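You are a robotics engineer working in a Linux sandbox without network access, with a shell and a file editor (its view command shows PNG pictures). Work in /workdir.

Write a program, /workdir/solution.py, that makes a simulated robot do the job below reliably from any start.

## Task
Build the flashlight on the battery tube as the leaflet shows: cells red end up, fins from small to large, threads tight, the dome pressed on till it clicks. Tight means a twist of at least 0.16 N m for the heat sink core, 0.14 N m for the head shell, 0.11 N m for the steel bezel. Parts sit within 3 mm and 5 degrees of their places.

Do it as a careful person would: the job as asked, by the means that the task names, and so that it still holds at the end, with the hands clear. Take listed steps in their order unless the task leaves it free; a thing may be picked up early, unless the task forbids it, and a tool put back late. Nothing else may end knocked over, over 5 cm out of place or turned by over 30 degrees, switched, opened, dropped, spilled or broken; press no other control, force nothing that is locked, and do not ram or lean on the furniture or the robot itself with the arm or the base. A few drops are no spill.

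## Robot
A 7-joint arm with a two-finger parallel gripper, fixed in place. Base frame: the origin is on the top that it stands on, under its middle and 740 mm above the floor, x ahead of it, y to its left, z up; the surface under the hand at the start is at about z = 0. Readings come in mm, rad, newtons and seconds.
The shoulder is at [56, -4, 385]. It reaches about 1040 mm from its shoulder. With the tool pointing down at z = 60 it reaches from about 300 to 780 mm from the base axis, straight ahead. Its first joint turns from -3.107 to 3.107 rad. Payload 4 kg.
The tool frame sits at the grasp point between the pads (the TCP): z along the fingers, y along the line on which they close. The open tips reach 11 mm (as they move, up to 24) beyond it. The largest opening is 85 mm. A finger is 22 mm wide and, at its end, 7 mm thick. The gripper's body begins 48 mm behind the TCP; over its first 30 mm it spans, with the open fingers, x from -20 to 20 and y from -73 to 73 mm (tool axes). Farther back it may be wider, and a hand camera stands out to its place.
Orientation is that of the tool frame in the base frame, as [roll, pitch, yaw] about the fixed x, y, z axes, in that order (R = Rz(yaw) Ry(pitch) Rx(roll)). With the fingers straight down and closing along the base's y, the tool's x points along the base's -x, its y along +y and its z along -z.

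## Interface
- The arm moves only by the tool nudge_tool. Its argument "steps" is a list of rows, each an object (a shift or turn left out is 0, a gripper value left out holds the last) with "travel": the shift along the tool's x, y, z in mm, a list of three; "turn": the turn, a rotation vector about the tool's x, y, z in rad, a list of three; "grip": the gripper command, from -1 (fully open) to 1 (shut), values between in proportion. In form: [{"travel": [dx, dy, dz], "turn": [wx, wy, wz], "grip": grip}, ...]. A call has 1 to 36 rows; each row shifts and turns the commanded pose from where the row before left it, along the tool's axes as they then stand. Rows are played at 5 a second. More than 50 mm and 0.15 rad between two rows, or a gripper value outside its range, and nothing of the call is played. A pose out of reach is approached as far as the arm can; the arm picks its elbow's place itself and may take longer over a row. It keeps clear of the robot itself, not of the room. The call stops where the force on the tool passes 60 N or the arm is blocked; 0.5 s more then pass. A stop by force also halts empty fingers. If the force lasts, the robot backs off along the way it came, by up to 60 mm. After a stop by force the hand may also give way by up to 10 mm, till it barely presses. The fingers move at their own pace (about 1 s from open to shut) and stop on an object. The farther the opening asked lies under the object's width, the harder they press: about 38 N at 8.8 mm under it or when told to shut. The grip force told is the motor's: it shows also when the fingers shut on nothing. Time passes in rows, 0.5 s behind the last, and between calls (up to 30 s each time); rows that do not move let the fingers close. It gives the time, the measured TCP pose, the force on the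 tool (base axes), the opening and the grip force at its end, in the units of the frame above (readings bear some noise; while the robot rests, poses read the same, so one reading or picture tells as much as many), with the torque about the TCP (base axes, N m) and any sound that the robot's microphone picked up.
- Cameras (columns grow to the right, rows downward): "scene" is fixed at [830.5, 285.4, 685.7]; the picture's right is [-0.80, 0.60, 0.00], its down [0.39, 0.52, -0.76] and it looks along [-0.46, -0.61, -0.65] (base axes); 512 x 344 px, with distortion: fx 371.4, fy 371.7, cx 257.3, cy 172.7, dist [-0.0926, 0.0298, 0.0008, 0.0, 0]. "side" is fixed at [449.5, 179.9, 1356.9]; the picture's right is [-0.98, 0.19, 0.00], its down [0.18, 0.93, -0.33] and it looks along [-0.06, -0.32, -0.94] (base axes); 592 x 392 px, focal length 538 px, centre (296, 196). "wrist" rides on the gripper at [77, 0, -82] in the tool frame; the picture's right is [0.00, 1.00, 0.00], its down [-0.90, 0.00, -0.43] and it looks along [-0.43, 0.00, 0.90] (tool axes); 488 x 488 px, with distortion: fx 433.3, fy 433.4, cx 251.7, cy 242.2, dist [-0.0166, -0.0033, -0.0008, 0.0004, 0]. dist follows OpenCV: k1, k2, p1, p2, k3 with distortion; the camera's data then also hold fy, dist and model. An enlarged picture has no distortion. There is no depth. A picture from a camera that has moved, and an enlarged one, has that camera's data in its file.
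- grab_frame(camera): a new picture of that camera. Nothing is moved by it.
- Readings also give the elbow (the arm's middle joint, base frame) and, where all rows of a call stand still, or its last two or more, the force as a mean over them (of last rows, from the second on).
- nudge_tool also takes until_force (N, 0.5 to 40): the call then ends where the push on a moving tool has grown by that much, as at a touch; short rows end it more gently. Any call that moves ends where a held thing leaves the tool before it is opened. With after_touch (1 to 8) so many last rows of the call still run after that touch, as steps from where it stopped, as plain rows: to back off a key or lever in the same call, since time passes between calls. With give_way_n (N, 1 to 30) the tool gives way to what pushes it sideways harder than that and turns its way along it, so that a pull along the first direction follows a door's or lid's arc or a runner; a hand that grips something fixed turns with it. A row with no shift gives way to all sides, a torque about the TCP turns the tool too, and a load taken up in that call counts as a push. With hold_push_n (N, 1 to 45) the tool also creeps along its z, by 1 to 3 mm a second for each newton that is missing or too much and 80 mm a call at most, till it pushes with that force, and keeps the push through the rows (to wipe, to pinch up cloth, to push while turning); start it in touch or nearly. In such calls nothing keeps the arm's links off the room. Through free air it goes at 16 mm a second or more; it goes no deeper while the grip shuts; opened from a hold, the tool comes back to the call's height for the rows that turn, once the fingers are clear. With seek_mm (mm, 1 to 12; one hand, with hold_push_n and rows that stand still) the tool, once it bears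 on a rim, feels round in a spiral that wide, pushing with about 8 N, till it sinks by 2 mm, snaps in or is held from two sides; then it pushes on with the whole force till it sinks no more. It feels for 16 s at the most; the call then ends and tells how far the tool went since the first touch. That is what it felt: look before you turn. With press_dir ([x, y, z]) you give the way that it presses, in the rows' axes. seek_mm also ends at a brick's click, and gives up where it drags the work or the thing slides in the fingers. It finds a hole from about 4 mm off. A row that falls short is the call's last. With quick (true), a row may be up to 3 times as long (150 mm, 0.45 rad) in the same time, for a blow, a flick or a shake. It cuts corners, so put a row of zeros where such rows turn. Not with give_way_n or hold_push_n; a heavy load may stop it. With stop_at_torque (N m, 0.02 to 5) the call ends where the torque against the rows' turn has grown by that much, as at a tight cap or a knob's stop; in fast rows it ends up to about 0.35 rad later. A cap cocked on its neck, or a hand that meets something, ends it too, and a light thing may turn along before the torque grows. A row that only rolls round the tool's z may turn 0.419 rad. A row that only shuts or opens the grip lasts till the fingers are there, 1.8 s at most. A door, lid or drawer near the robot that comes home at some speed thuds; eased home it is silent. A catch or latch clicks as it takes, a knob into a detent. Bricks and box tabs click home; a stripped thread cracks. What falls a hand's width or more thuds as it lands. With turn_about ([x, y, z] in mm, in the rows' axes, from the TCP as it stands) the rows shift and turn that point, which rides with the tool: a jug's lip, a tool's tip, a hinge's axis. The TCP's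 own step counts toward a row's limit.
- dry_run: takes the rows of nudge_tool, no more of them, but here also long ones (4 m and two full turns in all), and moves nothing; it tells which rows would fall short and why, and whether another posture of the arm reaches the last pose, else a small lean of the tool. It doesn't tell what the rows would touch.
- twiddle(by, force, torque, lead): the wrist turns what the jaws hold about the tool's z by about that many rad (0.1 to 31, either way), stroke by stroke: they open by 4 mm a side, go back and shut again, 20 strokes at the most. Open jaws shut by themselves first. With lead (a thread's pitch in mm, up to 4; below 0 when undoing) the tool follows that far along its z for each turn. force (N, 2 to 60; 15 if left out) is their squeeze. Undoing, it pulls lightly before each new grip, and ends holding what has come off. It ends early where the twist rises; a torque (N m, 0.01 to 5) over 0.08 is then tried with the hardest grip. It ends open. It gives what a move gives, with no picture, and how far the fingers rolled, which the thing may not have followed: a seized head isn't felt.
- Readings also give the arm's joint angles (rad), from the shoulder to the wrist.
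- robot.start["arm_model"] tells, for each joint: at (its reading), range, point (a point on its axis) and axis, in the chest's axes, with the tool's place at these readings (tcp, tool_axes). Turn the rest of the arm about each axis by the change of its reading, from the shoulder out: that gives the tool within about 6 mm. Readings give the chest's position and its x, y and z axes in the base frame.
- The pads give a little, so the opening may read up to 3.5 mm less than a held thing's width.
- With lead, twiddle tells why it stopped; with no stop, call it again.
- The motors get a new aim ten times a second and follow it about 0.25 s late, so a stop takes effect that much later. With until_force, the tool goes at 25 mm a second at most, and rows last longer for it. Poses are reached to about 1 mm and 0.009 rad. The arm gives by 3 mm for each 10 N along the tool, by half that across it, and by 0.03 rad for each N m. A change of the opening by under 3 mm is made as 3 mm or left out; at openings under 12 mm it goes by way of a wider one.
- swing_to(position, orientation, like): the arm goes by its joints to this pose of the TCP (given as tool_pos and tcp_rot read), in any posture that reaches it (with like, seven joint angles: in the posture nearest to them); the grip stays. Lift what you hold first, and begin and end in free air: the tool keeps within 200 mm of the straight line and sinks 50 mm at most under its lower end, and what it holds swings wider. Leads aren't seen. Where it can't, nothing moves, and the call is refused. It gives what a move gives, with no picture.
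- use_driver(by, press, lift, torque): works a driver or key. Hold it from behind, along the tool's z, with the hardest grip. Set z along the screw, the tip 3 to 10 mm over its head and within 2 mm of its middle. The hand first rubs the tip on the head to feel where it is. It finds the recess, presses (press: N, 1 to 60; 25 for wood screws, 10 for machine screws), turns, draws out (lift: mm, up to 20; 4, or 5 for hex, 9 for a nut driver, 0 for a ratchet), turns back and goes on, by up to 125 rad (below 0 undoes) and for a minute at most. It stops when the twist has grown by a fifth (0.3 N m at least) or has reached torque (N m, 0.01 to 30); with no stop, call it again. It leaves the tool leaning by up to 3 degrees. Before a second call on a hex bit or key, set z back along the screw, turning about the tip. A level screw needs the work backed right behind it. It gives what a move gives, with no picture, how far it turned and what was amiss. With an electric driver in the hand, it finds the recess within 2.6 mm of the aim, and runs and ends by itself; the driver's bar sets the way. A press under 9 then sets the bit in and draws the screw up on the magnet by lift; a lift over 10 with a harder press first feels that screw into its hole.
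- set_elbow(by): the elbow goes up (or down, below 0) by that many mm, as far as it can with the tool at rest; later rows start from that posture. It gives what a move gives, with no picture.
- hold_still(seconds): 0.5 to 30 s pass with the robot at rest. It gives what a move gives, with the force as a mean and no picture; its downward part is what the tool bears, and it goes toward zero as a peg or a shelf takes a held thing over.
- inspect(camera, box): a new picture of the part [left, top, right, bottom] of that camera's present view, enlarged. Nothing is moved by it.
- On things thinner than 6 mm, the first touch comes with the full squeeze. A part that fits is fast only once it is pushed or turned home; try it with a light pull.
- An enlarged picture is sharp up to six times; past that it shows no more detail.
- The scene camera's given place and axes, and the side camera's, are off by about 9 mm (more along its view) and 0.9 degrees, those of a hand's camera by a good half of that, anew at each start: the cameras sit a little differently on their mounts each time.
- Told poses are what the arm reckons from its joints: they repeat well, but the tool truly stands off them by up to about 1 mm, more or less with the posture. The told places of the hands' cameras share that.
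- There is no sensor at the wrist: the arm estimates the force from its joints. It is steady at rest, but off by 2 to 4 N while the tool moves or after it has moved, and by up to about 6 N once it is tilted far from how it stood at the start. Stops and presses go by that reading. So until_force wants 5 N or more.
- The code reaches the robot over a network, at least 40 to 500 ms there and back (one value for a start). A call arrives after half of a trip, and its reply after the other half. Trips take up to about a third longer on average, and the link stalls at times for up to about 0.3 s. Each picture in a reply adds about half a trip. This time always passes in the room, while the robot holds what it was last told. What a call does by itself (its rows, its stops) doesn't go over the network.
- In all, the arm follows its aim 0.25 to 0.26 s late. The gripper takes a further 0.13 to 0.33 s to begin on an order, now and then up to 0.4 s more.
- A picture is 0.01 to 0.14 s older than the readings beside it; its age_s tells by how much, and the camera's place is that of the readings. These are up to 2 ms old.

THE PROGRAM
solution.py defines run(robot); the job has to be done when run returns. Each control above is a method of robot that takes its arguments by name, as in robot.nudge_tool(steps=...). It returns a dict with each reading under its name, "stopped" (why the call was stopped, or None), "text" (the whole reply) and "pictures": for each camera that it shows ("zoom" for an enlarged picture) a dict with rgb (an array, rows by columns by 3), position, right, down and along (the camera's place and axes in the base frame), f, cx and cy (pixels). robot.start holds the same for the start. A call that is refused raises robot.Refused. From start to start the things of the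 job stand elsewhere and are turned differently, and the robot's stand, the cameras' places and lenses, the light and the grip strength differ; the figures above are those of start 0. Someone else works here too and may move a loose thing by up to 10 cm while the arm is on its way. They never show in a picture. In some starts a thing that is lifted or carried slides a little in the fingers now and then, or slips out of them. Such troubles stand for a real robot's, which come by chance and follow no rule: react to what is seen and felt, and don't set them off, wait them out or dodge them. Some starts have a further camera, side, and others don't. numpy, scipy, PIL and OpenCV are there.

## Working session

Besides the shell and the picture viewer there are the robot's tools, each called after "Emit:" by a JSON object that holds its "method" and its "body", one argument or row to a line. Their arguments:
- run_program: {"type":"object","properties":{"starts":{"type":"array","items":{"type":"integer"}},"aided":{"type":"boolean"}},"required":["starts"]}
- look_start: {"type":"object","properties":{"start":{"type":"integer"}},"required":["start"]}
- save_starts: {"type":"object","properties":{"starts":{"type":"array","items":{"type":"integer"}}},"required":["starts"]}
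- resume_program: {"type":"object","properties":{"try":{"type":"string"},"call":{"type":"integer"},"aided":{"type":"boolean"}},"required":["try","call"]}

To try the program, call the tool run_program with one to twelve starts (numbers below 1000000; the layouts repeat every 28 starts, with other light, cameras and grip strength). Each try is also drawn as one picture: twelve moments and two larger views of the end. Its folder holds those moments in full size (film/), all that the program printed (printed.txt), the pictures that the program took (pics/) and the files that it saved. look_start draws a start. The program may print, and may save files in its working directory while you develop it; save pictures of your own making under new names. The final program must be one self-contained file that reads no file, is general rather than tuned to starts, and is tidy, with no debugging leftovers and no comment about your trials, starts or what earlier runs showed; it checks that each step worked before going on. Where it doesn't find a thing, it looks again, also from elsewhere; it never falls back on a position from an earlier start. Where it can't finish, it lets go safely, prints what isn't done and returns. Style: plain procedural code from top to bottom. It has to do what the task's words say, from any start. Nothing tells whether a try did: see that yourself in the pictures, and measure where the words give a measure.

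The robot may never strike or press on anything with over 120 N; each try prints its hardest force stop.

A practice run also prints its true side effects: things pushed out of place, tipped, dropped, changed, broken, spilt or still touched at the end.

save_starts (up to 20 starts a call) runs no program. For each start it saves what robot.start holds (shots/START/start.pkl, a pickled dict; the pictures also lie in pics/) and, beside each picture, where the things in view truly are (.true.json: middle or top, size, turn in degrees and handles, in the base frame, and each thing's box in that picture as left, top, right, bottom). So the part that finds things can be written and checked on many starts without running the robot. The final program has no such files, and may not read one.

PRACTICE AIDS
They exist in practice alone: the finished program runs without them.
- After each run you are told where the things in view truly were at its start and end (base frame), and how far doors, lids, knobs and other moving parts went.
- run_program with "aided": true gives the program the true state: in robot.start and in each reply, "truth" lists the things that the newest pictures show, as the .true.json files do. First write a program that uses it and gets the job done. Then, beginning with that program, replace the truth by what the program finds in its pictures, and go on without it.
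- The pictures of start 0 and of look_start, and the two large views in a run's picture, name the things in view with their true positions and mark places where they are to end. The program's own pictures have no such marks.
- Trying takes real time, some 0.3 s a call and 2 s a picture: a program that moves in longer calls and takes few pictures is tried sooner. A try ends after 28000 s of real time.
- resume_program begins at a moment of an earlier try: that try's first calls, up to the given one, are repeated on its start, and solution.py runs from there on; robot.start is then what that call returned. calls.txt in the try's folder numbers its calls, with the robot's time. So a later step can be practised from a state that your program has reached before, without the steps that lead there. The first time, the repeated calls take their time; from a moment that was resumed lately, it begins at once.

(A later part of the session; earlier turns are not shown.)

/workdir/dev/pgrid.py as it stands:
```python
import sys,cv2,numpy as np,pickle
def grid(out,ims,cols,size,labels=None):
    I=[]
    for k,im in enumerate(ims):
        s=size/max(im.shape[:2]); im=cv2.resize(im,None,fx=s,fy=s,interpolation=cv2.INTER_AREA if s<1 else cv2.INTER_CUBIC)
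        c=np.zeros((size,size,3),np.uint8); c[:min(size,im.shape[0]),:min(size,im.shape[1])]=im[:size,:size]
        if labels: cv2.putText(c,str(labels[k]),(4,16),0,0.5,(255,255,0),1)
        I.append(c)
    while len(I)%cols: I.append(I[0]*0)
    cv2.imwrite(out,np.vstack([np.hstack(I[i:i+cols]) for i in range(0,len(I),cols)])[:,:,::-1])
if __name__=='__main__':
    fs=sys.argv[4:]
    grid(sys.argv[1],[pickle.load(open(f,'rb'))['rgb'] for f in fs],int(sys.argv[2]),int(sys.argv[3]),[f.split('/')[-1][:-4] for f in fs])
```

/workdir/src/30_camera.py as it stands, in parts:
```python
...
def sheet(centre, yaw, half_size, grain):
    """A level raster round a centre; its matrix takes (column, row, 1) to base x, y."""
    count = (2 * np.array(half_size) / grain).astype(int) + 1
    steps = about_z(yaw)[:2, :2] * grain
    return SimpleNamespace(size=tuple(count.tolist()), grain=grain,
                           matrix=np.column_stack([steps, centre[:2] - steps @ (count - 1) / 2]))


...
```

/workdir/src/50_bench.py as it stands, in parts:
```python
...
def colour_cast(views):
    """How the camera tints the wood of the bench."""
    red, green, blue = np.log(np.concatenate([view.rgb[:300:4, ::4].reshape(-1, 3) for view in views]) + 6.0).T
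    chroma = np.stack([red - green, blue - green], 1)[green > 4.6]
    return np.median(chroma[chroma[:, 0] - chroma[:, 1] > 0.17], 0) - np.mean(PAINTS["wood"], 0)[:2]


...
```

```bash
cd /workdir; cat src/30_camera.py src/40_fit.py
```

```text
# ---------------------------------------------------------------- pictures

def as_view(picture):
    """A picture as a pinhole view: eye, axes (right, down, along) and lens matrix."""
    lens = np.array([[picture["f"], 0, picture["cx"]], [0, picture.get("fy", picture["f"]), picture["cy"]], [0, 0, 1]])
    rgb = np.ascontiguousarray(picture["rgb"])
    if picture.get("dist") is not None:
        rgb = cv2.undistort(rgb, lens, np.array(picture["dist"], float))
    left, _, right = np.linalg.svd(np.stack([picture["right"], picture["down"], picture["along"]], 1))
    told = (np.array(picture["position"], float), left @ right)
    return SimpleNamespace(rgb=rgb, lens=lens, told=told, eye=told[0], axes=told[1], tool=None, maps={})


def remount(told, error):
    """A camera's true place and axes, from the told ones and the error of its mount."""
    return told[0] + told[1] @ error[:3], told[1] @ turned(error[3:6])


def project(view, points):
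    local = (points - view.eye) @ view.axes @ view.lens.T
    return local[..., :2] / np.maximum(local[..., 2:], 1)


def ray_to_level(view, pixel, z):
    ray = view.axes @ np.linalg.solve(view.lens, [pixel[0], pixel[1], 1])
    return view.eye + ray * (z - view.eye[2]) / ray[2]


def sheet(centre, yaw, half_size, grain):
    """A level raster round a centre; its matrix takes (column, row, 1) to base x, y."""
    count = (2 * np.array(half_size) / grain).astype(int) + 1
    steps = about_z(yaw)[:2, :2] * grain
    return SimpleNamespace(size=tuple(count.tolist()), grain=grain,
                           matrix=np.column_stack([steps, centre[:2] - steps @ (count - 1) / 2]))


def on_sheet(raster, points):
    return (points[..., :2] - raster.matrix[:, 2]) @ raster.matrix[:, :2] / raster.grain ** 2


def off_sheet(raster, cells):
    return np.asarray(cells, float) @ raster.matrix[:, :2].T + raster.matrix[:, 2]


def flatten(view, image, raster, z):
    """An image of this view, laid out on the raster at height z."""
    plane = np.vstack([raster.matrix, [0, 0, z]]) - np.outer(view.eye, [0, 0, 1])
    return cv2.warpPerspective(image, view.lens @ view.axes.T @ plane, raster.size,
                               flags=cv2.INTER_LINEAR | cv2.WARP_INVERSE_MAP)


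def look(job, point=None, span=None):
    """A wrist picture, enlarged to show span mm round the point if one is given."""
    size = job.camera.rgb.shape[0]
    middle, half = np.full(2, size / 2), size / 2 - 1
    if point is not None:
        eye, axes = remount((job.pos + job.rot @ job.mount, job.rot @ CAMERA_AXES), job.mount_error)
        local = job.camera.lens @ axes.T @ (point - eye)
        half = np.clip(span / 2 * job.camera.lens[0, 0] / local[2], size / 12, half)
        middle = np.clip(local[:2] / local[2], half, size - half)
    left, top, side = int(middle[0] - half), int(middle[1] - half), int(2 * half)
    view = as_view(job.robot.inspect(camera="wrist", box=[left, top, left + side, top + side])["pictures"]["zoom"])
    rot = view.told[1] @ CAMERA_AXES.T
    view.tool, view.opening = (view.told[0] - rot @ job.mount, rot), job.opening
    view.eye, view.axes = remount(view.told, job.mount_error)
    view.balance = job.balance
    return view


def camera_pose(job, point, distance, rot):
    """The tool pose with this rotation whose camera looks at the point from that far."""
    return point - rot @ (job.mount + distance * CAMERA_AXES[:, 2]), rot


def clear_of_base(job, pos, rot):
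    return all(np.linalg.norm((p - SHOULDER)[:2]) > 185 for p in (pos, pos + rot @ job.mount))


def viewpoints(job, point, distance, slants=(0, 0.17, 0.32, 0.47, 0.62, 0.8)):
    """Poses that look at the point, the steepest and nearest first."""
    straight_down = DOWNWARD @ about_y(-np.arcsin(CAMERA_AXES[0, 2]))
    for slant in slants:
        choices = []
        for bearing in np.arange(0, 6.28, np.pi / 6) if slant else [0]:
            for spin in np.arange(0, 6.28, np.pi / 6):
                pose = camera_pose(job, point, distance, about_z(bearing) @ about_y(slant) @ about_z(spin) @ straight_down)
                joints = joints_for(*pose, 0.12)
                if joints is not None and clear_of_base(job, *pose) and headroom(job, [pose]) > 20:
                    choices.append((np.abs(joints - job.joints).sum() + 0.5 * abs(joints[6]), pose))
        yield from (pose for _, pose in sorted(choices, key=lambda choice: choice[0])[:2])


def look_from_above(job, point, distance, span=None, **options):
    for pose in viewpoints(job, point, distance, **options):
        if travel(job, *pose, WIDE_OPEN):
            return look(job, point if span else None, span)
    return None


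# ---------------------------------------------------------------- measuring a part in pictures

def make_shape(outline):
    """Sample points of a solid of revolution: on its edges, on its painted faces, and its section."""
    corners = np.array([corner[:2] for corner in outline], float)
    shape = SimpleNamespace(radius=corners[:, 0].max(), height=corners[:, 1].max(), corners=corners, flanks=[], paints=[])
    shape.section = np.zeros((int(shape.height * 5) + 8, int(shape.radius * 5) + 5), np.uint8)
    cv2.fillPoly(shape.section, [(corners * 5 + [0, 3]).round().astype(np.int32)], 1)
    shape.section = cv2.erode(shape.section, np.ones((3, 3)))
    sides = np.roll(corners, -1, 0) - corners
    normals = sides[:, ::-1] * [1, -1] / np.linalg.norm(sides, axis=1, keepdims=True)
    edges, faces = [], [np.zeros((0, 3))]
    for index, (r, h, paint) in enumerate(outline):
        if r > 0:
            edges += [(*point, *normals[index - 1], *normals[index], "~" not in paint) for point in ring(r, h, int(24 + 2 * r))]
        length = np.linalg.norm(sides[index])
        rungs = corners[index] + np.outer((np.arange(int(length / 2) + 1) + 0.5) / (int(length / 2) + 1), sides[index])
        if normals[index, 0] > 0.3 and length > 1.9:
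            shape.flanks += [(*rung, *normals[index]) for rung in rungs]
        for rung in rungs[len(rungs) // 4 % 2::2] if paint.strip("~") else []:
            faces.append(ring(*rung, int(6 + rung[0] * min(length, 4) / 4)))
            shape.paints += [paint.strip("~")] * len(faces[-1])
    shape.edges, shape.faces = np.array(edges), np.vstack(faces)
    shape.flanks, shape.paints = np.array(shape.flanks), np.array(shape.paints, str)
    return shape


def ring(r, h, count):
    angles = np.arange(count) * 2 * np.pi / count + h
    return np.stack([r * np.cos(angles), r * np.sin(angles), np.full(count, float(h))], 1)


SHAPES = {name: make_shape(outline) for name, outline in OUTLINES.items()}


def hull_points(shape, pose):
    local = np.vstack([ring(r, h, 12) for r, h in shape.corners])
    return pose[0] + local @ frame_of(pose[1]).T


def hidden_by(shape, pose, points, eye):
    """Which points this solid hides from the eye."""
    frame = frame_of(pose[1])
    local, eye = ((points - pose[0]) @ frame).astype(np.float32), (eye - pose[0]) @ frame
    rays = (eye - local) / np.linalg.norm(eye - local, axis=1, keepdims=True)
    near = np.maximum(np.linalg.norm(local - [0, 0, shape.height / 2], axis=1) - np.hypot(shape.radius, shape.height / 2), 0)
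    steps = near[:, None] + np.arange(0.7, np.hypot(2 * shape.radius, shape.height), 0.8)
    x, y, z = (local[:, i, None] + steps * rays[:, i, None] for i in range(3))
    return cv2.remap(shape.section, (np.hypot(x, y) * 5).astype(np.float32), (z * 5 + 3).astype(np.float32), cv2.INTER_NEAREST).any(1)


def finger_mask(view):
    if "fingers" not in view.maps:
        mask = view.maps["fingers"] = np.zeros(view.rgb.shape[:2], np.uint8)
        half, tip = view.opening / 2, tip_reach(view.opening)
        for side in (1, -1):
            corners = np.array([(x * a, side * (half + y), tip + z) for a in (1, -1) for x, y, z in
                                ((13, -1.5, 2), (13, 9, 2), (13, 16, -9), (16, -1.5, -45), (20, 36, -55))])
            pixels = project(view, view.tool[0] + corners @ view.tool[1].T)
            cv2.fillConvexPoly(mask, cv2.convexHull(pixels.round().astype(np.int32)), 1)
    return view.maps["fingers"]


def in_sight(view, points, solids):
    """Which points lie in the picture, hidden neither by the fingers nor by the solids."""
    pixels = project(view, points)
    seen = ((pixels > 3) & (pixels < view.rgb.shape[0] - 4)).all(1)
    if view.tool:
        column, row = np.clip(pixels, 0, view.rgb.shape[0] - 1).astype(int).T
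        seen &= (finger_mask(view)[row, column] == 0) | (np.abs((points - view.tool[0]) @ view.tool[1][:, 1]) < view.opening / 2 - 1)
    for shape, pose in solids:
        if seen.any():
            seen[seen] = ~hidden_by(shape, pose, points[seen], view.eye)
    return seen


def contour(view, shape, pose, solids):
    """The visible edge and silhouette points of a part, with their tangents."""
    frame = frame_of(pose[1])
    eye = (view.eye - pose[0]) @ frame
    corners, normals, sharp = shape.edges[:, :3], shape.edges[:, 3:7], shape.edges[:, 7] > 0
    outward = corners * [1, 1, 0] / np.hypot(*corners.T[:2])[:, None]
    facing = normals[:, ::2] * ((eye - corners) * outward).sum(1)[:, None] + normals[:, 1::2] * (eye - corners)[:, 2:]
    shows = (facing.max(1) > 0) & (sharp | (facing.min(1) < 0))
    points, tangents = [corners[shows]], [np.cross(UP, outward[shows])]
    r, h, normal_r, normal_h = shape.flanks.T
    cosine = (normal_r * r - normal_h * (eye[2] - h)) / (normal_r * np.hypot(*eye[:2]) + 1e-9)
    for side in (1, -1):
        angle = np.arctan2(eye[1], eye[0]) + side * np.arccos(np.clip(cosine, -1, 1))
        points.append(np.stack([r * np.cos(angle), r * np.sin(angle), h], 1)[np.abs(cosine) < 1])
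        tangents.append(np.stack([-normal_h * np.cos(angle), -normal_h * np.sin(angle), normal_r], 1)[np.abs(cosine) < 1])
    points, tangents = pose[0] + np.vstack(points) @ frame.T, np.vstack(tangents) @ frame.T
    seen = in_sight(view, points, [(shape, pose), *solids])
    return points[seen], tangents[seen]


def colours(view):
    """Per pixel the three colour values that PAINTS speaks of."""
    if "colours" not in view.maps:
        red, green, blue = np.moveaxis(np.log(cv2.GaussianBlur(view.rgb.astype(np.float32), (0, 0), 0.7) + 6), -1, 0)
        view.maps["colours"] = np.dstack([red - green - view.balance[0], blue - green - view.balance[1], (red + green + blue) / 3])
        values = view.maps["colours"]
        chroma = values[::4, ::4].reshape(-1, 3)
        bench = [chroma[((chroma > PAINTS[name][0]) & (chroma < PAINTS[name][1]))[:, :2].all(1), 2] + darker
                 for name, darker in (("wood", 0), ("mat", 0.28))]
        bench = np.concatenate(bench)
        values[..., 2] -= np.percentile(bench, 65) if len(bench) > 700 else np.log(175)
    return view.maps["colours"]


def paint_map(view, paint, blur=0):
    """How well each pixel matches a paint, from 0 to 1."""
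    if (paint, blur) not in view.maps:
        if blur:
            view.maps[paint, blur] = cv2.GaussianBlur(paint_map(view, paint), (0, 0), blur)
        else:
            low, high = np.float32(PAINTS[paint])
            inside = np.minimum(colours(view) - low, high - colours(view)) / np.float32([0.08, 0.08, 0.25])
            view.maps[paint, blur] = np.clip(inside.min(-1) + 0.5, 0, 1)
    return view.maps[paint, blur]


def edge_field(rgb):
    """Thin edges as vectors at twice the angle of their normal, at most 1 long."""
    smooth = cv2.GaussianBlur(np.sqrt(rgb.astype(np.float32) + 4), (0, 0), 1.0)
    gx, gy = cv2.Sobel(smooth, -1, 1, 0), cv2.Sobel(smooth, -1, 0, 1)
    field = np.dstack([(gx * gx - gy * gy).sum(-1), 2 * (gx * gy).sum(-1)])
    power = np.hypot(field[..., 0], field[..., 1]) + 1e-9
    angle = np.arctan2(field[..., 1], field[..., 0]) / 2
    y, x = np.indices(power.shape, np.float32)
    ridge = np.ones(power.shape, bool)
    for side in (1, -1):
        ridge &= power >= cv2.remap(power, x + side * np.cos(angle), y + side * np.sin(angle), cv2.INTER_LINEAR)
    strength = np.sqrt(power)
    noise = max(np.percentile(strength, 35), 0.12)
    return field * (ridge * np.clip((strength / noise - 2) / 4, 0, 1) / power)[..., None].astype(np.float32)


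def edge_map(view, blur):
    if ("edge", blur) not in view.maps:
        view.maps["edge", blur] = (cv2.GaussianBlur(edge_map(view, 0), (0, 0), blur) * np.float32(2.4 * blur)
                                   if blur else edge_field(view.rgb))
    return view.maps["edge", blur]


def pixels_per_mm(view, point):
    return view.lens[0, 0] / max((point - view.eye) @ view.axes[:, 2], 1)


def pixel_motion(view, points, pivot, moves):
    """The pixels of points and how each of the six moves (a shift and a turn about the pivot) displaces them."""
    pixels = project(view, points)
    shifted = points[None] + 0.01 * (moves[:, None, :3] + np.cross(moves[:, None, 3:], points - pivot))
    return pixels.astype(np.float32), ((project(view, shifted) - pixels) * 100).astype(np.float32)


def probes_for(view, shape, pose, solids, pivot, moves, blur_mm):
    """The edge and paint probes of one view, and what its edges tell about the six moves."""
    scale = pixels_per_mm(view, pivot)
    blur = 0.8 * 2 ** (max(0, round(2 * np.log2(blur_mm * scale / 0.8))) / 2)
    points, tangents = contour(view, shape, pose, solids)
    if len(points) < 12:
        return [], np.zeros((6, 6))
    pixels, motion = pixel_motion(view, points, pivot, moves)
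    along = project(view, points + 0.01 * tangents) - project(view, points)
    normal = np.arctan2(along[:, 1], along[:, 0]) + np.pi / 2
    probes = [(edge_map(view, blur), pixels, motion, np.float32([np.cos(2 * normal), np.sin(2 * normal)]).T)]
    across = (motion * np.stack([np.cos(normal), np.sin(normal)], 1)).sum(-1) / blur
    faces = pose[0] + shape.faces @ frame_of(pose[1]).T
    seen = in_sight(view, faces, [(shape, pose), *solids])
    for paint in sorted(set(shape.paints[seen])):
        probes.append((paint_map(view, paint, blur if blur_mm > 0.5 else 0),
                       *pixel_motion(view, faces[seen & (shape.paints == paint)], pivot, moves), None))
    return probes, across @ across.T / len(points)


def rate(probes, trials):
    """For each trial move the mean match of the edges and of the paint."""
    sums, counts = np.zeros((2, len(trials))), np.zeros((2, 1))
    for image, pixels, motion, normals in probes:
        spots = pixels + (trials.astype(np.float32) @ motion.reshape(6, -1)).reshape(len(trials), -1, 2)
        values = cv2.remap(image, spots, None, cv2.INTER_LINEAR)
        if normals is not None:
            x, y = values[..., 0], values[..., 1]
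            values = np.tanh(1.5 * np.maximum(2 * (x * normals[:, 0] + y * normals[:, 1]) - np.sqrt(x * x + y * y), 0))
        sums[int(normals is None)] += values.sum(1)
        counts[int(normals is None)] += len(pixels)
    return np.where(counts > 0, sums / np.maximum(counts, 1), sums[0] / max(counts[0, 0], 1))


def fit_pose(shape, pose, views, spread, frame=np.eye(3), solids=(), finest=0.2):
    """Fit a part to the pictures from a pose that is good to about spread (three shifts and turns in frame).

    Gives the pose and how well its edges and its paint match, each from 0 to 1.
    """
    random = np.random.default_rng(0)
    spread, drift = np.array(spread, float), np.zeros(6)
    blur_mm = max(0.6 * max(np.median(spread[:3]), np.median(spread[3:]) * shape.radius / 2), 2 * finest)
    first = True
    while True:
        pivot = pose[0] + pose[1] * shape.height * 0.7
        moves = np.kron(np.eye(2), frame.T) * spread[:, None]
        moves[:, 3:] -= np.outer(moves[:, 3:] @ pose[1], pose[1])
        looks = [probes_for(view, shape, pose, solids, pivot, moves, blur_mm) for view in views]
        probes = [probe for found, _ in looks for probe in found]
        if not probes:
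            return SimpleNamespace(pose=pose, edges=0.0, paint=0.0)
        whiten = np.linalg.cholesky(np.linalg.inv(sum(known for _, known in looks) / len(looks) * 2 + np.eye(6)))
        best = np.zeros(6)
        for count, size in ((120, 2.0), (40, 1.0), (30, 0.6), (30, 0.3)) if first else ((30, 1.0), (30, 0.6), (30, 0.35), (30, 0.2)):
            noise = random.standard_normal((count, 6)) @ whiten.T * size
            trials = best + np.vstack([noise, -noise])
            edges, paint = rate(probes, trials)
            merit = edges + 0.5 * paint - 0.004 * ((drift + trials) ** 2).sum(1)
            best = trials[np.argsort(-merit)[:3 if count > 50 else 10]].mean(0)
        drift, first = drift + best, False
        step = best @ moves
        pose = (pivot + step[:3] + turned(step[3:]) @ (pose[0] - pivot), turned(step[3:]) @ pose[1])
        if blur_mm <= finest:
            edges, paint = rate(probes, best[None])[:, 0]
            return SimpleNamespace(pose=pose, edges=edges, paint=paint)
        blur_mm = max(blur_mm / 1.7, finest)
```

```bash
cd /workdir; cat src/45_room.py src/50_bench.py src/52_find.py src/80_run.py src/90_dev.py
```

```text
# ---------------------------------------------------------------- keeping clear of things

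def box_points(x, y, z, pitch):
    """Points on the faces of a box and of its mirror image across the plane y = 0."""
    ticks = [np.linspace(low, high, int((high - low) / pitch) + 2) for low, high in (x, y, z)]
    points = np.stack(np.meshgrid(*ticks), -1).reshape(-1, 3)
    points = points[(np.isclose(points, points.min(0)) | np.isclose(points, points.max(0))).any(1)]
    return np.vstack([points, points * [1, -1, 1]])


def finger_points(opening, pitch=4):
    half, tip = opening / 2, tip_reach(opening)
    return np.vstack([box_points((-11, 11), (half, half + 7), (tip - 10, tip), pitch),
                      box_points((-11, 11), (half, half + 14), (tip - 42, tip - 10), 2 * pitch)])


def hand_points(opening):
    half, tip = opening / 2, tip_reach(opening)
    return np.vstack([box_points((-16, 16), (half, half + 32), (tip - 62, tip - 42), 14),
                      box_points((-20, 20), (0, 73), (-100, -48), 16),
                      box_points((65, 102), (0, 15), (-105, -64), 16),
                      box_points((35, 80), (0, 48), (-170, -105), 25),
                      box_points((-55, 45), (0, 45), (-355, -85), 30)])


def height_over(job, heights, points):
    """How far each point is above a height map of the bench."""
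    cells = np.clip(on_sheet(job.ground, points).round().astype(int), 0, np.array(job.ground.size) - 1)
    return points[..., 2] - heights[cells[..., 1], cells[..., 0]]


def headroom(job, poses, floor=-np.inf):
    """The least room under the hand and what it holds in these poses; gives up once it is under floor."""
    points = np.vstack([finger_points(job.opening, 12), hand_points(job.opening)])
    if job.held:
        points = np.vstack([points, hull_points(job.held.shape, job.held.in_hand)])
    least = np.inf
    for pos, rot in poses:
        least = min(least, height_over(job, job.skyline, pos + points @ rot.T).min())
        if least < floor:
            break
    return least


def map_bench(job, views):
    """Height maps of the bench: job.floor holds the mats and the plate, job.clutter whatever else stands out."""
    def votes(images, z):
        hits = sum(flatten(view, image * (1 - finger_mask(view)), job.ground, z) for view, image in zip(views, images))
        return hits, sum(flatten(view, np.float32(1 - finger_mask(view)), job.ground, z) for view in views)

    mats = [paint_map(view, "mat") for view in views]
    hits, seen = votes(mats, MAT_TOP)
    mask = cv2.morphologyEx(np.uint8(hits > 0.5 * seen + 0.1), cv2.MORPH_OPEN, np.ones((3, 3)))
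    job.floor = np.zeros(mask.shape, np.float32)
    for rim in cv2.findContours(mask, cv2.RETR_EXTERNAL, cv2.CHAIN_APPROX_SIMPLE)[0]:
        if cv2.contourArea(rim) * job.ground.grain ** 2 > 15000:
            cv2.fillConvexPoly(job.floor, cv2.boxPoints(cv2.minAreaRect(rim)).round().astype(np.int32), MAT_TOP)
    raise_to(job, job.floor, job.tube + SCREWS * [1.19, 1.21, 1] @ about_z(job.plate_yaw).T)
    raise_to(job, job.floor, job.tube + ring(39, 24, 24))
    raise_to(job, job.floor, PEDESTAL)

    bare = [np.maximum(mat, paint_map(view, "wood")) for view, mat in zip(views, mats)]
    job.clutter, standing = np.zeros_like(job.floor), True
    for z in (4, 15, 30, 45, 60, 80):
        hits, seen = votes(bare, z)
        standing = cv2.morphologyEx(np.uint8(standing & (hits < 0.6)), cv2.MORPH_OPEN, np.ones((3, 3))) > 0
        job.clutter[standing] = z + 12
    for row in range(job.ground.size[1] // 2 - 40, -1, -1):
        leaning = standing[row] & standing[row + 1]
        job.clutter[row, leaning] = np.minimum(job.clutter[row + 1, leaning] + 2.5 * job.ground.grain, 320)
    for item in job.loose:
        raise_to(job, job.clutter, hull_points(item.shape, item.pose) * [1, 1, 0], 6, erase=True)


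def raise_to(job, heights, points, margin=0, erase=False):
    """Raise a height map to the top of these points all over their outline; or clear it there."""
    outline = cv2.convexHull(on_sheet(job.ground, points).round().astype(np.int32))
    mask = cv2.fillConvexPoly(np.zeros(heights.shape, np.uint8), outline, 1)
    if margin:
        cv2.polylines(mask, [outline], True, 1, int(2 * margin / job.ground.grain))
    heights[mask > 0] = 0 if erase else np.maximum(heights[mask > 0], points[:, 2].max())


def widened(job, heights, margin):
    size = 2 * int(margin / job.ground.grain) + 1
    return cv2.dilate(heights, cv2.getStructuringElement(cv2.MORPH_ELLIPSE, (size, size)))


def known_heights(job, without=None):
    """The floor with the robot's own column and all the known parts but one."""
    heights = job.floor.copy()
    raise_to(job, heights, SHOULDER + ring(60, 60, 16))
    for item in job.loose + job.built:
        if item is not without and item is not job.held:
            raise_to(job, heights, hull_points(item.shape, item.pose))
    return heights


def update_skyline(job):
    job.skyline = widened(job, np.maximum(known_heights(job), job.clutter), 12)


# ---------------------------------------------------------------- the bench and the tube

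def find_mats(views):
    """Middle and heading of the work place: along the two blue mats, with its +y toward the robot."""
    raster = sheet(np.zeros(2), 0, (1100, 1100), 5)
    blue = np.zeros(raster.size[::-1], np.uint8)
    for view in views:
        r, g, b = np.moveaxis(view.rgb.astype(float) + 1, -1, 0)
        blue |= flatten(view, ((b > 1.3 * r) & (g > 1.2 * r) & (b > 60) & (b < 1.5 * g)).astype(np.uint8), raster, MAT_TOP)
    blue = cv2.morphologyEx(blue, cv2.MORPH_CLOSE, np.ones((5, 5)))
    boxes = [cv2.minAreaRect(rim) for rim in cv2.findContours(blue, cv2.RETR_EXTERNAL, cv2.CHAIN_APPROX_SIMPLE)[0]]
    boxes = [box for box in boxes if 100 < min(box[1]) * raster.grain < 330]
    middles = [off_sheet(raster, box[0]) for box in sorted(boxes, key=lambda box: -min(box[1]))]
    for a, b in ((a, b) for i, a in enumerate(middles) for b in middles[:i]):
        if 300 < np.linalg.norm(a - b) < 560:
            along = b - a if a[0] * b[1] > a[1] * b[0] else a - b
            return np.append((a + b) / 2, 0), np.arctan2(along[1], along[0])
    return None


def find_work_place(job):
    """Find the mats with the fixed cameras, or else with a sweep of the wrist camera."""
    views = [as_view(job.robot.start["pictures"]["scene"])]
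    place = find_mats(views)
    if place is None:
        heading = np.arctan2(job.pos[1], job.pos[0])
        spots = [about_z(heading + swing_by) @ [reach, 0, 0] for swing_by in (-0.8, -0.4, 0, 0.4, 0.8) for reach in (400, 650)]
        place = find_mats(list(filter(None, (look_from_above(job, spot, 560) for spot in spots))))
    if place is None:
        raise RuntimeError("the work place was not found")
    job.middle, job.heading = place
    job.ground = sheet(job.middle, job.heading, (720, 420), 2)
    forward = np.linspace(-420, 420, job.ground.size[1])[:, None]
    job.skyline = np.clip((-80 - forward) * 2.5, 100, 300) * np.ones(job.ground.size[0])


def bench_point(job, along, forward, z=0.0):
    return job.middle + about_z(job.heading) @ [along, forward, z]


def find_screws(view, centre, yaws, reach):
    """The base plate near centre: its middle, its yaw and the pixels of the screws that show."""
    raster = sheet(centre, 0, (reach + 70, reach + 70), 0.4)
    grey = flatten(view, view.rgb.astype(np.float32).mean(-1), raster, SCREWS[0, 2])
    radii = np.hypot(*np.mgrid[-14:15, -14:15]) * raster.grain
    head = np.interp(radii, [0, 1.6, 2.2, 3.7, 4.2, 4.8], [0.1, 0.1, 1, 1, 0.55, 0.7]).astype(np.float32)
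    match = np.pad(cv2.matchTemplate(grey, head, cv2.TM_CCOEFF_NORMED), 14)
    loose = np.maximum(cv2.dilate(match, np.ones((9, 9))), 0.3)
    span, best = int(reach / raster.grain), (0, None, None)
    for yaw in yaws:
        cells = on_sheet(raster, centre + SCREWS @ about_z(yaw).T).round().astype(int)
        total = sum(loose[y - span:y + span + 1, x - span:x + span + 1] for x, y in cells)
        _, score, _, place = cv2.minMaxLoc(cv2.GaussianBlur(total, (0, 0), 1.5))
        best = max(best, (score, yaw, cells + place - span), key=lambda entry: entry[0])
    _, yaw, cells = best
    pixels = {}
    for index, (x, y) in enumerate(cells):
        _, score, _, place = cv2.minMaxLoc(match[y - 6:y + 7, x - 6:x + 7])
        x, y = x - 6 + place[0], y - 6 + place[1]
        if score > 0.6:
            fine = [(c - a) / (2 * (2 * b - a - c) + 1e-6) for a, b, c in (match[y, x - 1:x + 2], match[y - 1:y + 2, x])]
            pixels[index] = project(view, np.append(off_sheet(raster, np.add((x, y), np.clip(fine, -1, 1))), SCREWS[0, 2]))
    return np.append(off_sheet(raster, cells.mean(0)), 0), yaw, pixels


def find_plate(job):
    for along, forward in ((0, 58), (0, 20), (-70, 70), (70, 70), (0, 130), (0, -40)):
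        spot = bench_point(job, along, forward)
        view = look_from_above(job, spot, 430, 290)
        if view:
            centre, yaw, pixels = find_screws(view, spot, job.heading + np.arange(-1.57, 1.57, 0.03), 80)
            if len(pixels) == 4 or len(pixels) == 3 and forward != 58:
                return centre, yaw, view, pixels
    raise RuntimeError("the battery tube was not found")


def calibrate(job):
    """Find the tube and the error of the camera's mount together, from the plate's screws.

    The hand rolls at two heights over the tube and looks once from either side. The arm stands a little
    off its readings in each posture, so each has an offset of its own, counted from the lowest one.
    """
    centre, yaw, view, pixels = find_plate(job)
    sightings, offsets = [(4, view, pixels)], np.zeros(12)
    outward = about_z(np.arctan2(centre[1], centre[0] - SHOULDER[0]) + np.pi)
    stations = ([(1, (0, 0, 280), spin) for spin in (2.2, 0.75, -0.75, -2.2)]
                + [(0, (0, 0, 128), spin) for spin in (-2.2, -0.75, 0.75, 2.2)]
                + [(2, (0, 120, 260), 1.2), (3, (0, -120, 260), 0.6)])

    def misses(x):
        screws = SCREWS @ about_z(x[8]).T + [x[6], x[7], 0]
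        errors = [x[:6] / [30, 30, 30, 0.1, 0.1, 0.1], x[9:] * 0.6]
        for posture, view, pixels in sightings:
            view.eye, view.axes = remount(view.told, x)
            view.eye = view.eye + np.r_[0, 0, 0, x[9:]].reshape(-1, 3)[posture]
            errors += [project(view, screws[index]) - pixel for index, pixel in pixels.items()]
        return np.concatenate(errors)

    for twist in (0, 0.4, -0.4):
        for posture, place, spin in stations:
            if travel(job, centre + outward @ place, outward @ about_z(spin + twist) @ DOWNWARD):
                view = look(job, centre + 10 * UP, 165)
                pixels = find_screws(view, centre, yaw + np.arange(-0.045, 0.05, 0.015), 16)[2]
                if len(pixels) >= 2:
                    sightings.append((posture, view, pixels))
        fit = least_squares(misses, np.r_[job.mount_error, centre[:2], yaw, offsets], x_scale="jac", loss="soft_l1")
        fit = least_squares(misses, fit.x, x_scale="jac", loss="cauchy", f_scale=0.6)
        job.mount_error, centre, yaw, offsets = fit.x[:6], np.append(fit.x[6:8], 0), fit.x[8], fit.x[9:]
        trace("calibrate", fit.x, len(sightings), len(fit.fun), np.median(np.abs(fit.fun[18:])), np.abs(fit.fun[18:]).max())
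        if len(sightings) >= 8 and np.median(np.abs(fit.fun[18:])) < 0.8:
            job.tube, job.plate_yaw = centre, yaw
            return
    raise RuntimeError("the camera could not be calibrated on the base plate")


def find_pockets(job):
    """The middles of the three cell pockets, from the gold pads at the bottom of the tube."""
    floor = job.tube + POCKET_FLOOR * UP
    for distance in (300, 360, 420):
        view = look_from_above(job, floor, distance, 70)
        if view:
            pads = np.concatenate([ring(r, 0, 120) for r in (9, 11.5, 14)])
            column, row = np.clip(project(view, floor + pads).round().astype(int), 0, len(view.rgb) - 1).T
            wave = np.mean(paint_map(view, "yellow")[row, column] * np.exp(3j * np.arctan2(pads[:, 1], pads[:, 0])))
            trace("pockets", abs(wave), np.angle(wave) / 3, job.plate_yaw)
            if abs(wave) > 0.1:
                return [floor + about_z((np.angle(wave) + 2 * np.pi * k) / 3) @ [POCKET_RADIUS, 0, 0] for k in range(3)]
    raise RuntimeError("the cell pockets were not seen")


def colour_cast(views):
    """How the camera tints the wood of the bench."""
    red, green, blue = np.log(np.concatenate([view.rgb[:300:4, ::4].reshape(-1, 3) for view in views]) + 6.0).T
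    chroma = np.stack([red - green, blue - green], 1)[green > 4.6]
    return np.median(chroma[chroma[:, 0] - chroma[:, 1] > 0.17], 0) - np.mean(PAINTS["wood"], 0)[:2]


def survey(job):
    """Overlapping pictures of the whole work place from above."""
    spots = [(along, 170) for along in range(-360, 361, 180)] + [(along, -70) for along in range(360, -361, -180)]
    views = list(filter(None, (look_from_above(job, bench_point(job, *spot), 470) for spot in spots)))
    job.balance[:] = colour_cast(views)
    return views


# ---------------------------------------------------------------- finding the parts

def overhead(view, size=520):
    """The picture as if the camera had looked straight down, at 0.8 pixels to the mm on the bench."""
    if "overhead" not in view.maps:
        axes, focal = np.diag([1.0, -1.0, -1.0]), 0.8 * view.eye[2]
        middle = 0.8 * (ray_to_level(view, np.array(view.rgb.shape[:2]) * [0.5, 0.45], 0) - view.eye) @ axes
        lens = np.array([[focal, 0, size / 2 - middle[0]], [0, focal, size / 2 - middle[1]], [0, 0, 1]])
        warp = view.lens @ view.axes.T @ axes @ np.linalg.inv(lens)
        flags = cv2.INTER_LINEAR | cv2.WARP_INVERSE_MAP
        view.maps["overhead"] = SimpleNamespace(
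            rgb=cv2.warpPerspective(view.rgb, warp, (size, size), flags=flags, borderMode=cv2.BORDER_REFLECT),
            valid=cv2.warpPerspective(1 - finger_mask(view), warp, (size, size), flags=flags).astype(np.float32),
            eye=view.eye, axes=axes, lens=lens, balance=view.balance, maps={})
    return view.maps["overhead"]


def lowest_point(shape, pose):
    return pose[0][2] + (shape.corners[:, 1] * pose[1][2] - shape.corners[:, 0] * np.hypot(*pose[1][:2])).min()


def middle_of(shape, pose):
    return pose[0] + pose[1] * shape.height / 2


def resting(shape, axis, level):
    """The pose of a part that has this axis, its middle over the origin and its lowest point at this level."""
    origin = -axis * shape.height / 2
    return origin + UP * (level - lowest_point(shape, (origin, axis))), axis


def likely_places(shape, pose, view, count):
    """The best matches in one picture for a part that rests as in this pose: (merit, pose)."""
    flat, half = overhead(view), 46
    probe = SimpleNamespace(rgb=np.zeros((2 * half + 1,) * 2), eye=view.eye * UP, axes=flat.axes, lens=flat.lens.copy(), tool=None)
    probe.lens[:2, 2] = half
    points, tangents = contour(probe, shape, pose, ())
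    faces = pose[0] + shape.faces @ frame_of(pose[1]).T
    level, band = np.percentile(points[:, 2], 60, method="nearest"), 5 if abs(pose[1][2]) > 0.7 else 30
    near = np.abs(points[:, 2] - level) < band
    seen = in_sight(probe, faces, [(shape, pose)]) & (np.abs(faces[:, 2] - level) < 2 * band)

    def matched(image, places, weights):
        kernel = np.zeros(probe.rgb.shape, np.float32)
        np.add.at(kernel, tuple(project(probe, places).round().astype(int).T[::-1]), weights)
        return cv2.filter2D(image * flat.valid, -1, kernel, borderType=cv2.BORDER_CONSTANT)

    normal = 2 * np.arctan2(tangents[near, 0], tangents[near, 1])
    field = edge_map(flat, 1.1 if band == 5 else 2.2)
    merit = (matched(field[..., 0], points[near], np.cos(normal)) + matched(field[..., 1], points[near], np.sin(normal))) / near.sum()
    paints = sorted(set(shape.paints[seen]))
    for paint in paints:
        chosen = seen & (shape.paints == paint)
        merit += matched(paint_map(flat, paint, 1.0), faces[chosen], 0.6 / chosen.sum() / len(paints))
    rows, columns = np.nonzero((merit == cv2.dilate(merit, np.ones((15, 15)))) & (merit > 0.25))
    best = np.argsort(-merit[rows, columns])[:count]
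    return [(merit[rows[i], columns[i]], (pose[0] + ray_to_level(flat, (columns[i], rows[i]), level) * [1, 1, 0], pose[1]))
            for i in best]


def views_of(views, point, count=4):
    """The pictures that show a point best."""
    showing = [view for view in views if in_sight(view, point + ring(10, 0, 4), ()).all()]
    return sorted(showing, key=lambda view: np.linalg.norm(view.eye - point))[:count]


def bare_around(view, shape, pose):
    """How much of a narrow band round the part shows the bare bench or a mat."""
    outline = cv2.convexHull(project(view, hull_points(shape, pose)).astype(np.float32))[:, 0]
    spokes = outline - outline.mean(0)
    band = outline + spokes / np.linalg.norm(spokes, axis=1, keepdims=True) * 4 * pixels_per_mm(view, pose[0])
    return cv2.remap(np.maximum(paint_map(view, "wood"), paint_map(view, "mat")), band[None], None, cv2.INTER_LINEAR).mean()


def candidates(name, shape, axes, views, count, taken, region):
    """Fitted guesses for one kind of part, with their merits, away from the things that are known."""
    guesses = [guess for axis in axes for view in views
               for guess in likely_places(shape, resting(shape, axis, STANDS.get(name, 3)), view, count)]
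    tried, found = [], []
    for _, pose in sorted(guesses, key=lambda guess: -guess[0]):
        middle = middle_of(shape, pose)
        showing = views_of(views, middle)
        if (not showing or not region(middle) or crowded(shape, pose, taken)
                or any(np.linalg.norm(middle - other) < 12 and axis @ pose[1] > 0.7 for other, axis in tried)):
            continue
        tried.append((middle, pose[1]))
        fit = fit_pose(shape, pose, showing, [3, 3, 5, 0.15, 0.15, 0.15], finest=0.9)
        bare = np.mean([bare_around(view, shape, fit.pose) for view in showing])
        if -6 < lowest_point(shape, fit.pose) < 26:
            found.append(SimpleNamespace(name=name, shape=shape, pose=fit.pose, views=showing, scores=(fit.edges, fit.paint, bare),
                                         merit=fit.edges * min(0.15 + fit.paint, 0.8) * min(0.2 + bare, 0.9)))
        if len(tried) >= count:
            break
    return found


def take_stock(job, views, names, region=lambda point: True, fallen=False):
    """Find these parts in the pictures and add them to the job's list; the most telling kinds come first."""
    lying = [about_z(heading) @ unit([1, 0, -0.08]) for heading in np.arange(16) * np.pi / 8]
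    for group in SEARCH_ORDER:
        found = []
        for name in (name for name in group if name in names):
            shapes = [SHAPES[name]] * (name != "lens" or fallen) + [SHAPES["lens on stand"]] * (name == "lens")
            for shape in shapes:
                for axes in [[UP]] + [lying] * (name in ("cell", "core") or fallen and shape.height > 20):
                    found += candidates(name, shape, axes, views, names.count(name) + 3, job.loose + job.built[:1], region)
        names = list(names)
        for item in sorted(found, key=lambda item: -item.merit):
            if item.name in names and item.merit > 0.07 and not crowded(item.shape, item.pose, job.loose):
                names.remove(item.name)
                job.loose.append(item)
    return names


def crowded(shape, pose, others):
    """Whether a part in this pose would run into one of the others."""
    spine = pose[0] + np.outer([0.2, 0.5, 0.8], pose[1] * shape.height)
    for other in others:
        line = other.pose[0] + np.outer([0.2, 0.5, 0.8], other.pose[1] * other.shape.height)
        if np.linalg.norm((spine[:, None] - line)[..., :2], axis=-1).min() < 0.55 * (shape.radius + other.shape.radius):
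            return True
    return False


def new_job(robot):
    job = SimpleNamespace(robot=robot, camera=as_view(robot.start["pictures"]["wrist"]), mount_error=np.zeros(6),
                          balance=np.zeros(2), held=None, loose=[], built=[], ground=sheet(np.zeros(2), 0, (10, 10), 2))
    heed(job, robot.start)
    lose_aim(job)
    job.mount = CAMERA_AXES @ job.camera.axes.T @ (job.camera.eye - job.pos)
    job.skyline = np.full(job.ground.size[::-1], 280.0)
    return job


import pickle, time
np.set_printoptions(precision=3, suppress=True, linewidth=170)
def trace(*a): print(*a, flush=True)
def keep(name, obj): pickle.dump(obj, open(name + '.pkl', 'wb'))
def run(robot):
    job = new_job(robot)
    shift(job, 90 * UP)
    find_work_place(job)
    calibrate(job)
    pads = look_from_above(job, job.tube + 16 * UP, 300, 70)
    views = survey(job)
    print(len(views), job.middle, job.heading)
    del job.robot
    keep('survey', (job, views, pads))
```

```bash
cd /workdir; python3 - <<'E'
import re
p='src/52_find.py'
s=open(p).read()
s=s.replace("band[None], None, cv2.INTER_LINEAR).mean()","np.float32([band]), None, cv2.INTER_LINEAR).mean()")
open(p,'w').write(s)
E
cat dev/build.sh dev/py dev/stock.py dev/d.py; dev/build.sh; (dev/py dev/stock.py 4 10 14 20 & dev/py dev/stock.py 17 19 8 23; wait)
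```

```text
#!/bin/bash
cd /workdir && cat src/[0-9]*.py > solution.py && python3 -c "import solution" && rm -rf __pycache__ && wc -l solution.py
#!/bin/bash
cd /workdir; PYTHONDONTWRITEBYTECODE=1 PYTHONPATH=$PYTHONPATH:/workdir/dev exec python3 "$@"
from d import *
def show(job,V,out,k=1.0):
    R=job.ground; acc=np.zeros((*R.size[::-1],3),np.float32); best=np.full(R.size[::-1],1e9); R=sheet(job.middle,job.heading,(600,330),1.2/k)
    acc=np.zeros((*R.size[::-1],3),np.uint8); best=np.full(R.size[::-1],1e9); G=off_sheet(R,np.stack(np.meshgrid(np.arange(R.size[0]),np.arange(R.size[1])),-1))
    for v in V:
        d=np.linalg.norm(G-v.eye[:2],axis=-1); ok=(flatten(v,np.float32(1-finger_mask(v)),R,10)>0.99)&(d<best); best[ok]=d[ok]; acc[ok]=flatten(v,v.rgb,R,10)[ok]
    acc=acc[::-1].copy(); P=lambda p:(on_sheet(R,p)*[1,-1]+[0,R.size[1]-1]).astype(np.int32)
    for it in job.loose:
        cv2.polylines(acc,[cv2.convexHull(P(hull_points(it.shape,it.pose)))],True,(255,0,255),1)
        cv2.putText(acc,f'{it.name[:7]} {it.merit:.2f}',tuple(map(int,P(it.pose[0])+[-30,-24])),0,0.42,(0,0,0),1,cv2.LINE_AA)
    cv2.imwrite(out,acc[...,::-1]); return acc
if __name__=='__main__':
  for s in map(int,sys.argv[1:]):
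    job,V,pads=lsurvey(surveys()[s]); t0=time.time()
    job.loose=[]; job.held=None; job.built=[SimpleNamespace(shape=SHAPES['tube'],pose=(job.tube,UP))]
    left=take_stock(job,V,ORDER); map_bench(job,V); print(s,left,round(time.time()-t0),[(i.name[:6],np.round(i.scores,2).tolist()) for i in job.loose if i.merit<0.22])
    show(job,V,f'/tmp/s{s}.png'); h=np.maximum(known_heights(job),job.clutter)
    cv2.imwrite(f'/tmp/h{s}.png',cv2.resize(cv2.applyColorMap(np.uint8(np.sqrt(np.minimum(h,320)/320)*255),cv2.COLORMAP_JET)[::-1][45:-45,60:-60],(1001,551)))
import sys,glob,pickle,time,json; sys.path.insert(0,'/workdir/dev'); sys.path.insert(0,'/workdir')
from solution import *
import solution as S
from pgrid import grid
HE=np.array([2.81,1.33,-11.7,*np.radians([-0.055,-0.019,-0.073])])
def old(n,d='runs/011_start12/',he=HE):
    out=[]
    for f in sorted(glob.glob('/workdir/'+d+n+'_?.pkl')):
        v=as_view(pickle.load(open(f,'rb'))); rot=v.told[1]@CAMERA_AXES.T; v.tool=(v.told[0]-rot@[77,0,-82.],rot); v.opening=85
        v.eye,v.axes=remount(v.told,he); v.balance=np.zeros(2); out.append(v)
    return out
def overlay(v,shape,pose,solids=(),size=400,span=None,col=(255,0,255)):
    c=project(v,pose[0]+pose[1]*shape.height/2); half=(span or 2.5*np.hypot(shape.radius,shape.height/2))/2*pixels_per_mm(v,pose[0])
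    k=size/(2*half); M=np.array([[k,0,size/2-k*c[0]],[0,k,size/2-k*c[1]]])
    im=cv2.warpAffine(v.rgb,M,(size,size),flags=cv2.INTER_CUBIC)
    p,_=contour(v,shape,pose,solids)
    for u in project(v,p)@M[:,:2].T+M[:,2]: cv2.circle(im,(int(u[0]*16),int(u[1]*16)),14,col,-1,cv2.LINE_AA,4)
    return im
def tilt(a): return np.degrees(angle_between(a,UP))
def ld(f): return pickle.load(open(f,'rb'))
NAMES={'yellow cell':'cell','driver board':'board','dimmer ring':'dimmer','spacer ring':'spacer','small copper fin':'small fin','medium copper fin':'medium fin','large copper fin':'large fin','led pill':'pill','centring ring':'centring ring','reflector':'reflector','glow gasket':'gasket','domed lens':'lens','heat sink core':'core'}
def truth(s):
    out={}
    for f in glob.glob(f'/workdir/shots/{s%28}/pics/*.true.json'):
        T=json.load(open(f)); T=T if isinstance(T,list) else T.get('things',T)
        for t in T:
            if t.get('name') in NAMES: out[(NAMES[t['name']],tuple(t.get('middle') or t.get('centre') or t.get('center') or t.get('pos')))]=t
    return out
def surveys():
    return {int(f.split('start')[1].split('/')[0]):f for f in sorted(glob.glob('/workdir/runs/*/survey.pkl')) if f>'/workdir/runs/012'}
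def lsurvey(f):
    job,V,pads=ld(f)
    for v in V: v.maps={}
    job.balance[:]=colour_cast(V)
    return job,V,pads
972 solution.py
17 [] 41 [('cell', [0.32, 0.58, 0.83])]
19 [] 39 [('cell', [0.37, 0.19, 0.61])]
8 [] 39 [('shell', [0.6, 0.22, 0.9]), ('cell', [0.45, 0.7, 0.16]), ('core', [0.27, 0.19, 0.94]), ('lens', [0.16, 0.93, 0.56])]
23 [] 39 [('cell', [0.57, 0.42, 0.19])]Traceback (most recent call last):
  File "/workdir/dev/stock.py", line 16, in <module>
    left=take_stock(job,V,ORDER); map_bench(job,V); print(s,left,round(time.time()-t0),[(i.name[:6],np.round(i.scores,2).tolist()) for i in job.loose if i.merit<0.22])
                                  ~~~~~~~~~^^^^^^^
  File "/workdir/solution.py", line 629, in map_bench
    hits, seen = votes(mats, MAT_TOP)
                 ~~~~~^^^^^^^^^^^^^^^
  File "/workdir/solution.py", line 625, in votes
    hits = sum(flatten(view, image * (1 - finger_mask(view)), job.ground, z) for view, image in zip(views, images))
  File "/workdir/solution.py", line 625, in <genexpr>
    hits = sum(flatten(view, image * (1 - finger_mask(view)), job.ground, z) for view, image in zip(views, images))
                                                              ^^^^^^^^^^
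AttributeError: 'types.SimpleNamespace' object has no attribute 'ground'
```

View /workdir/start0/pics/000_scene.png

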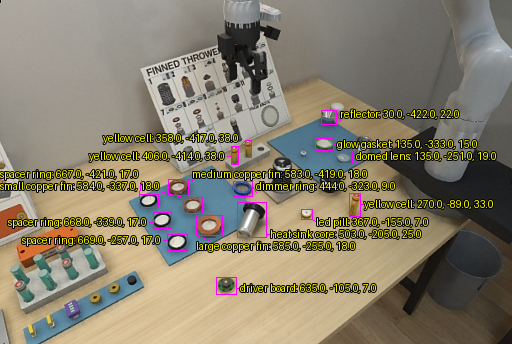

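```bash
cd /workdir; python3 - <<'E'
p='dev/d.py'
s=open(p).read()
s=s.replace("    job.balance[:]=colour_cast(V)\n","    job.balance[:]=colour_cast(V); job.ground=sheet(job.middle,job.heading,(720,420),2)\n")
open(p,'w').write(s)
E
(dev/py dev/stock.py 4 10 & dev/py dev/stock.py 14 20; wait); python3 -c "
import cv2,numpy as np
cv2.imwrite('/workdir/dev/a.png',np.vstack([np.hstack([cv2.imread(f'/tmp/s{s}.png'),cv2.resize(cv2.imread(f'/tmp/h{s}.png'),(700,551))]) for s in (4,20)]))"
```

```text
4 [] 41 [('shell', [0.64, 0.22, 1.0]), ('cell', [0.54, 0.44, 0.37]), ('cell', [0.48, 0.72, 0.15]), ('core', [0.34, 0.27, 0.53])]
10 [] 41 [('core', [0.43, 0.24, 0.54]), ('cell', [0.53, 0.42, 0.18]), ('cell', [0.54, 0.3, 0.25])]
14 [] 41 [('cell', [0.57, 0.35, 0.09])]
20 [] 41 [('core', [0.37, 0.35, 0.53])]
```

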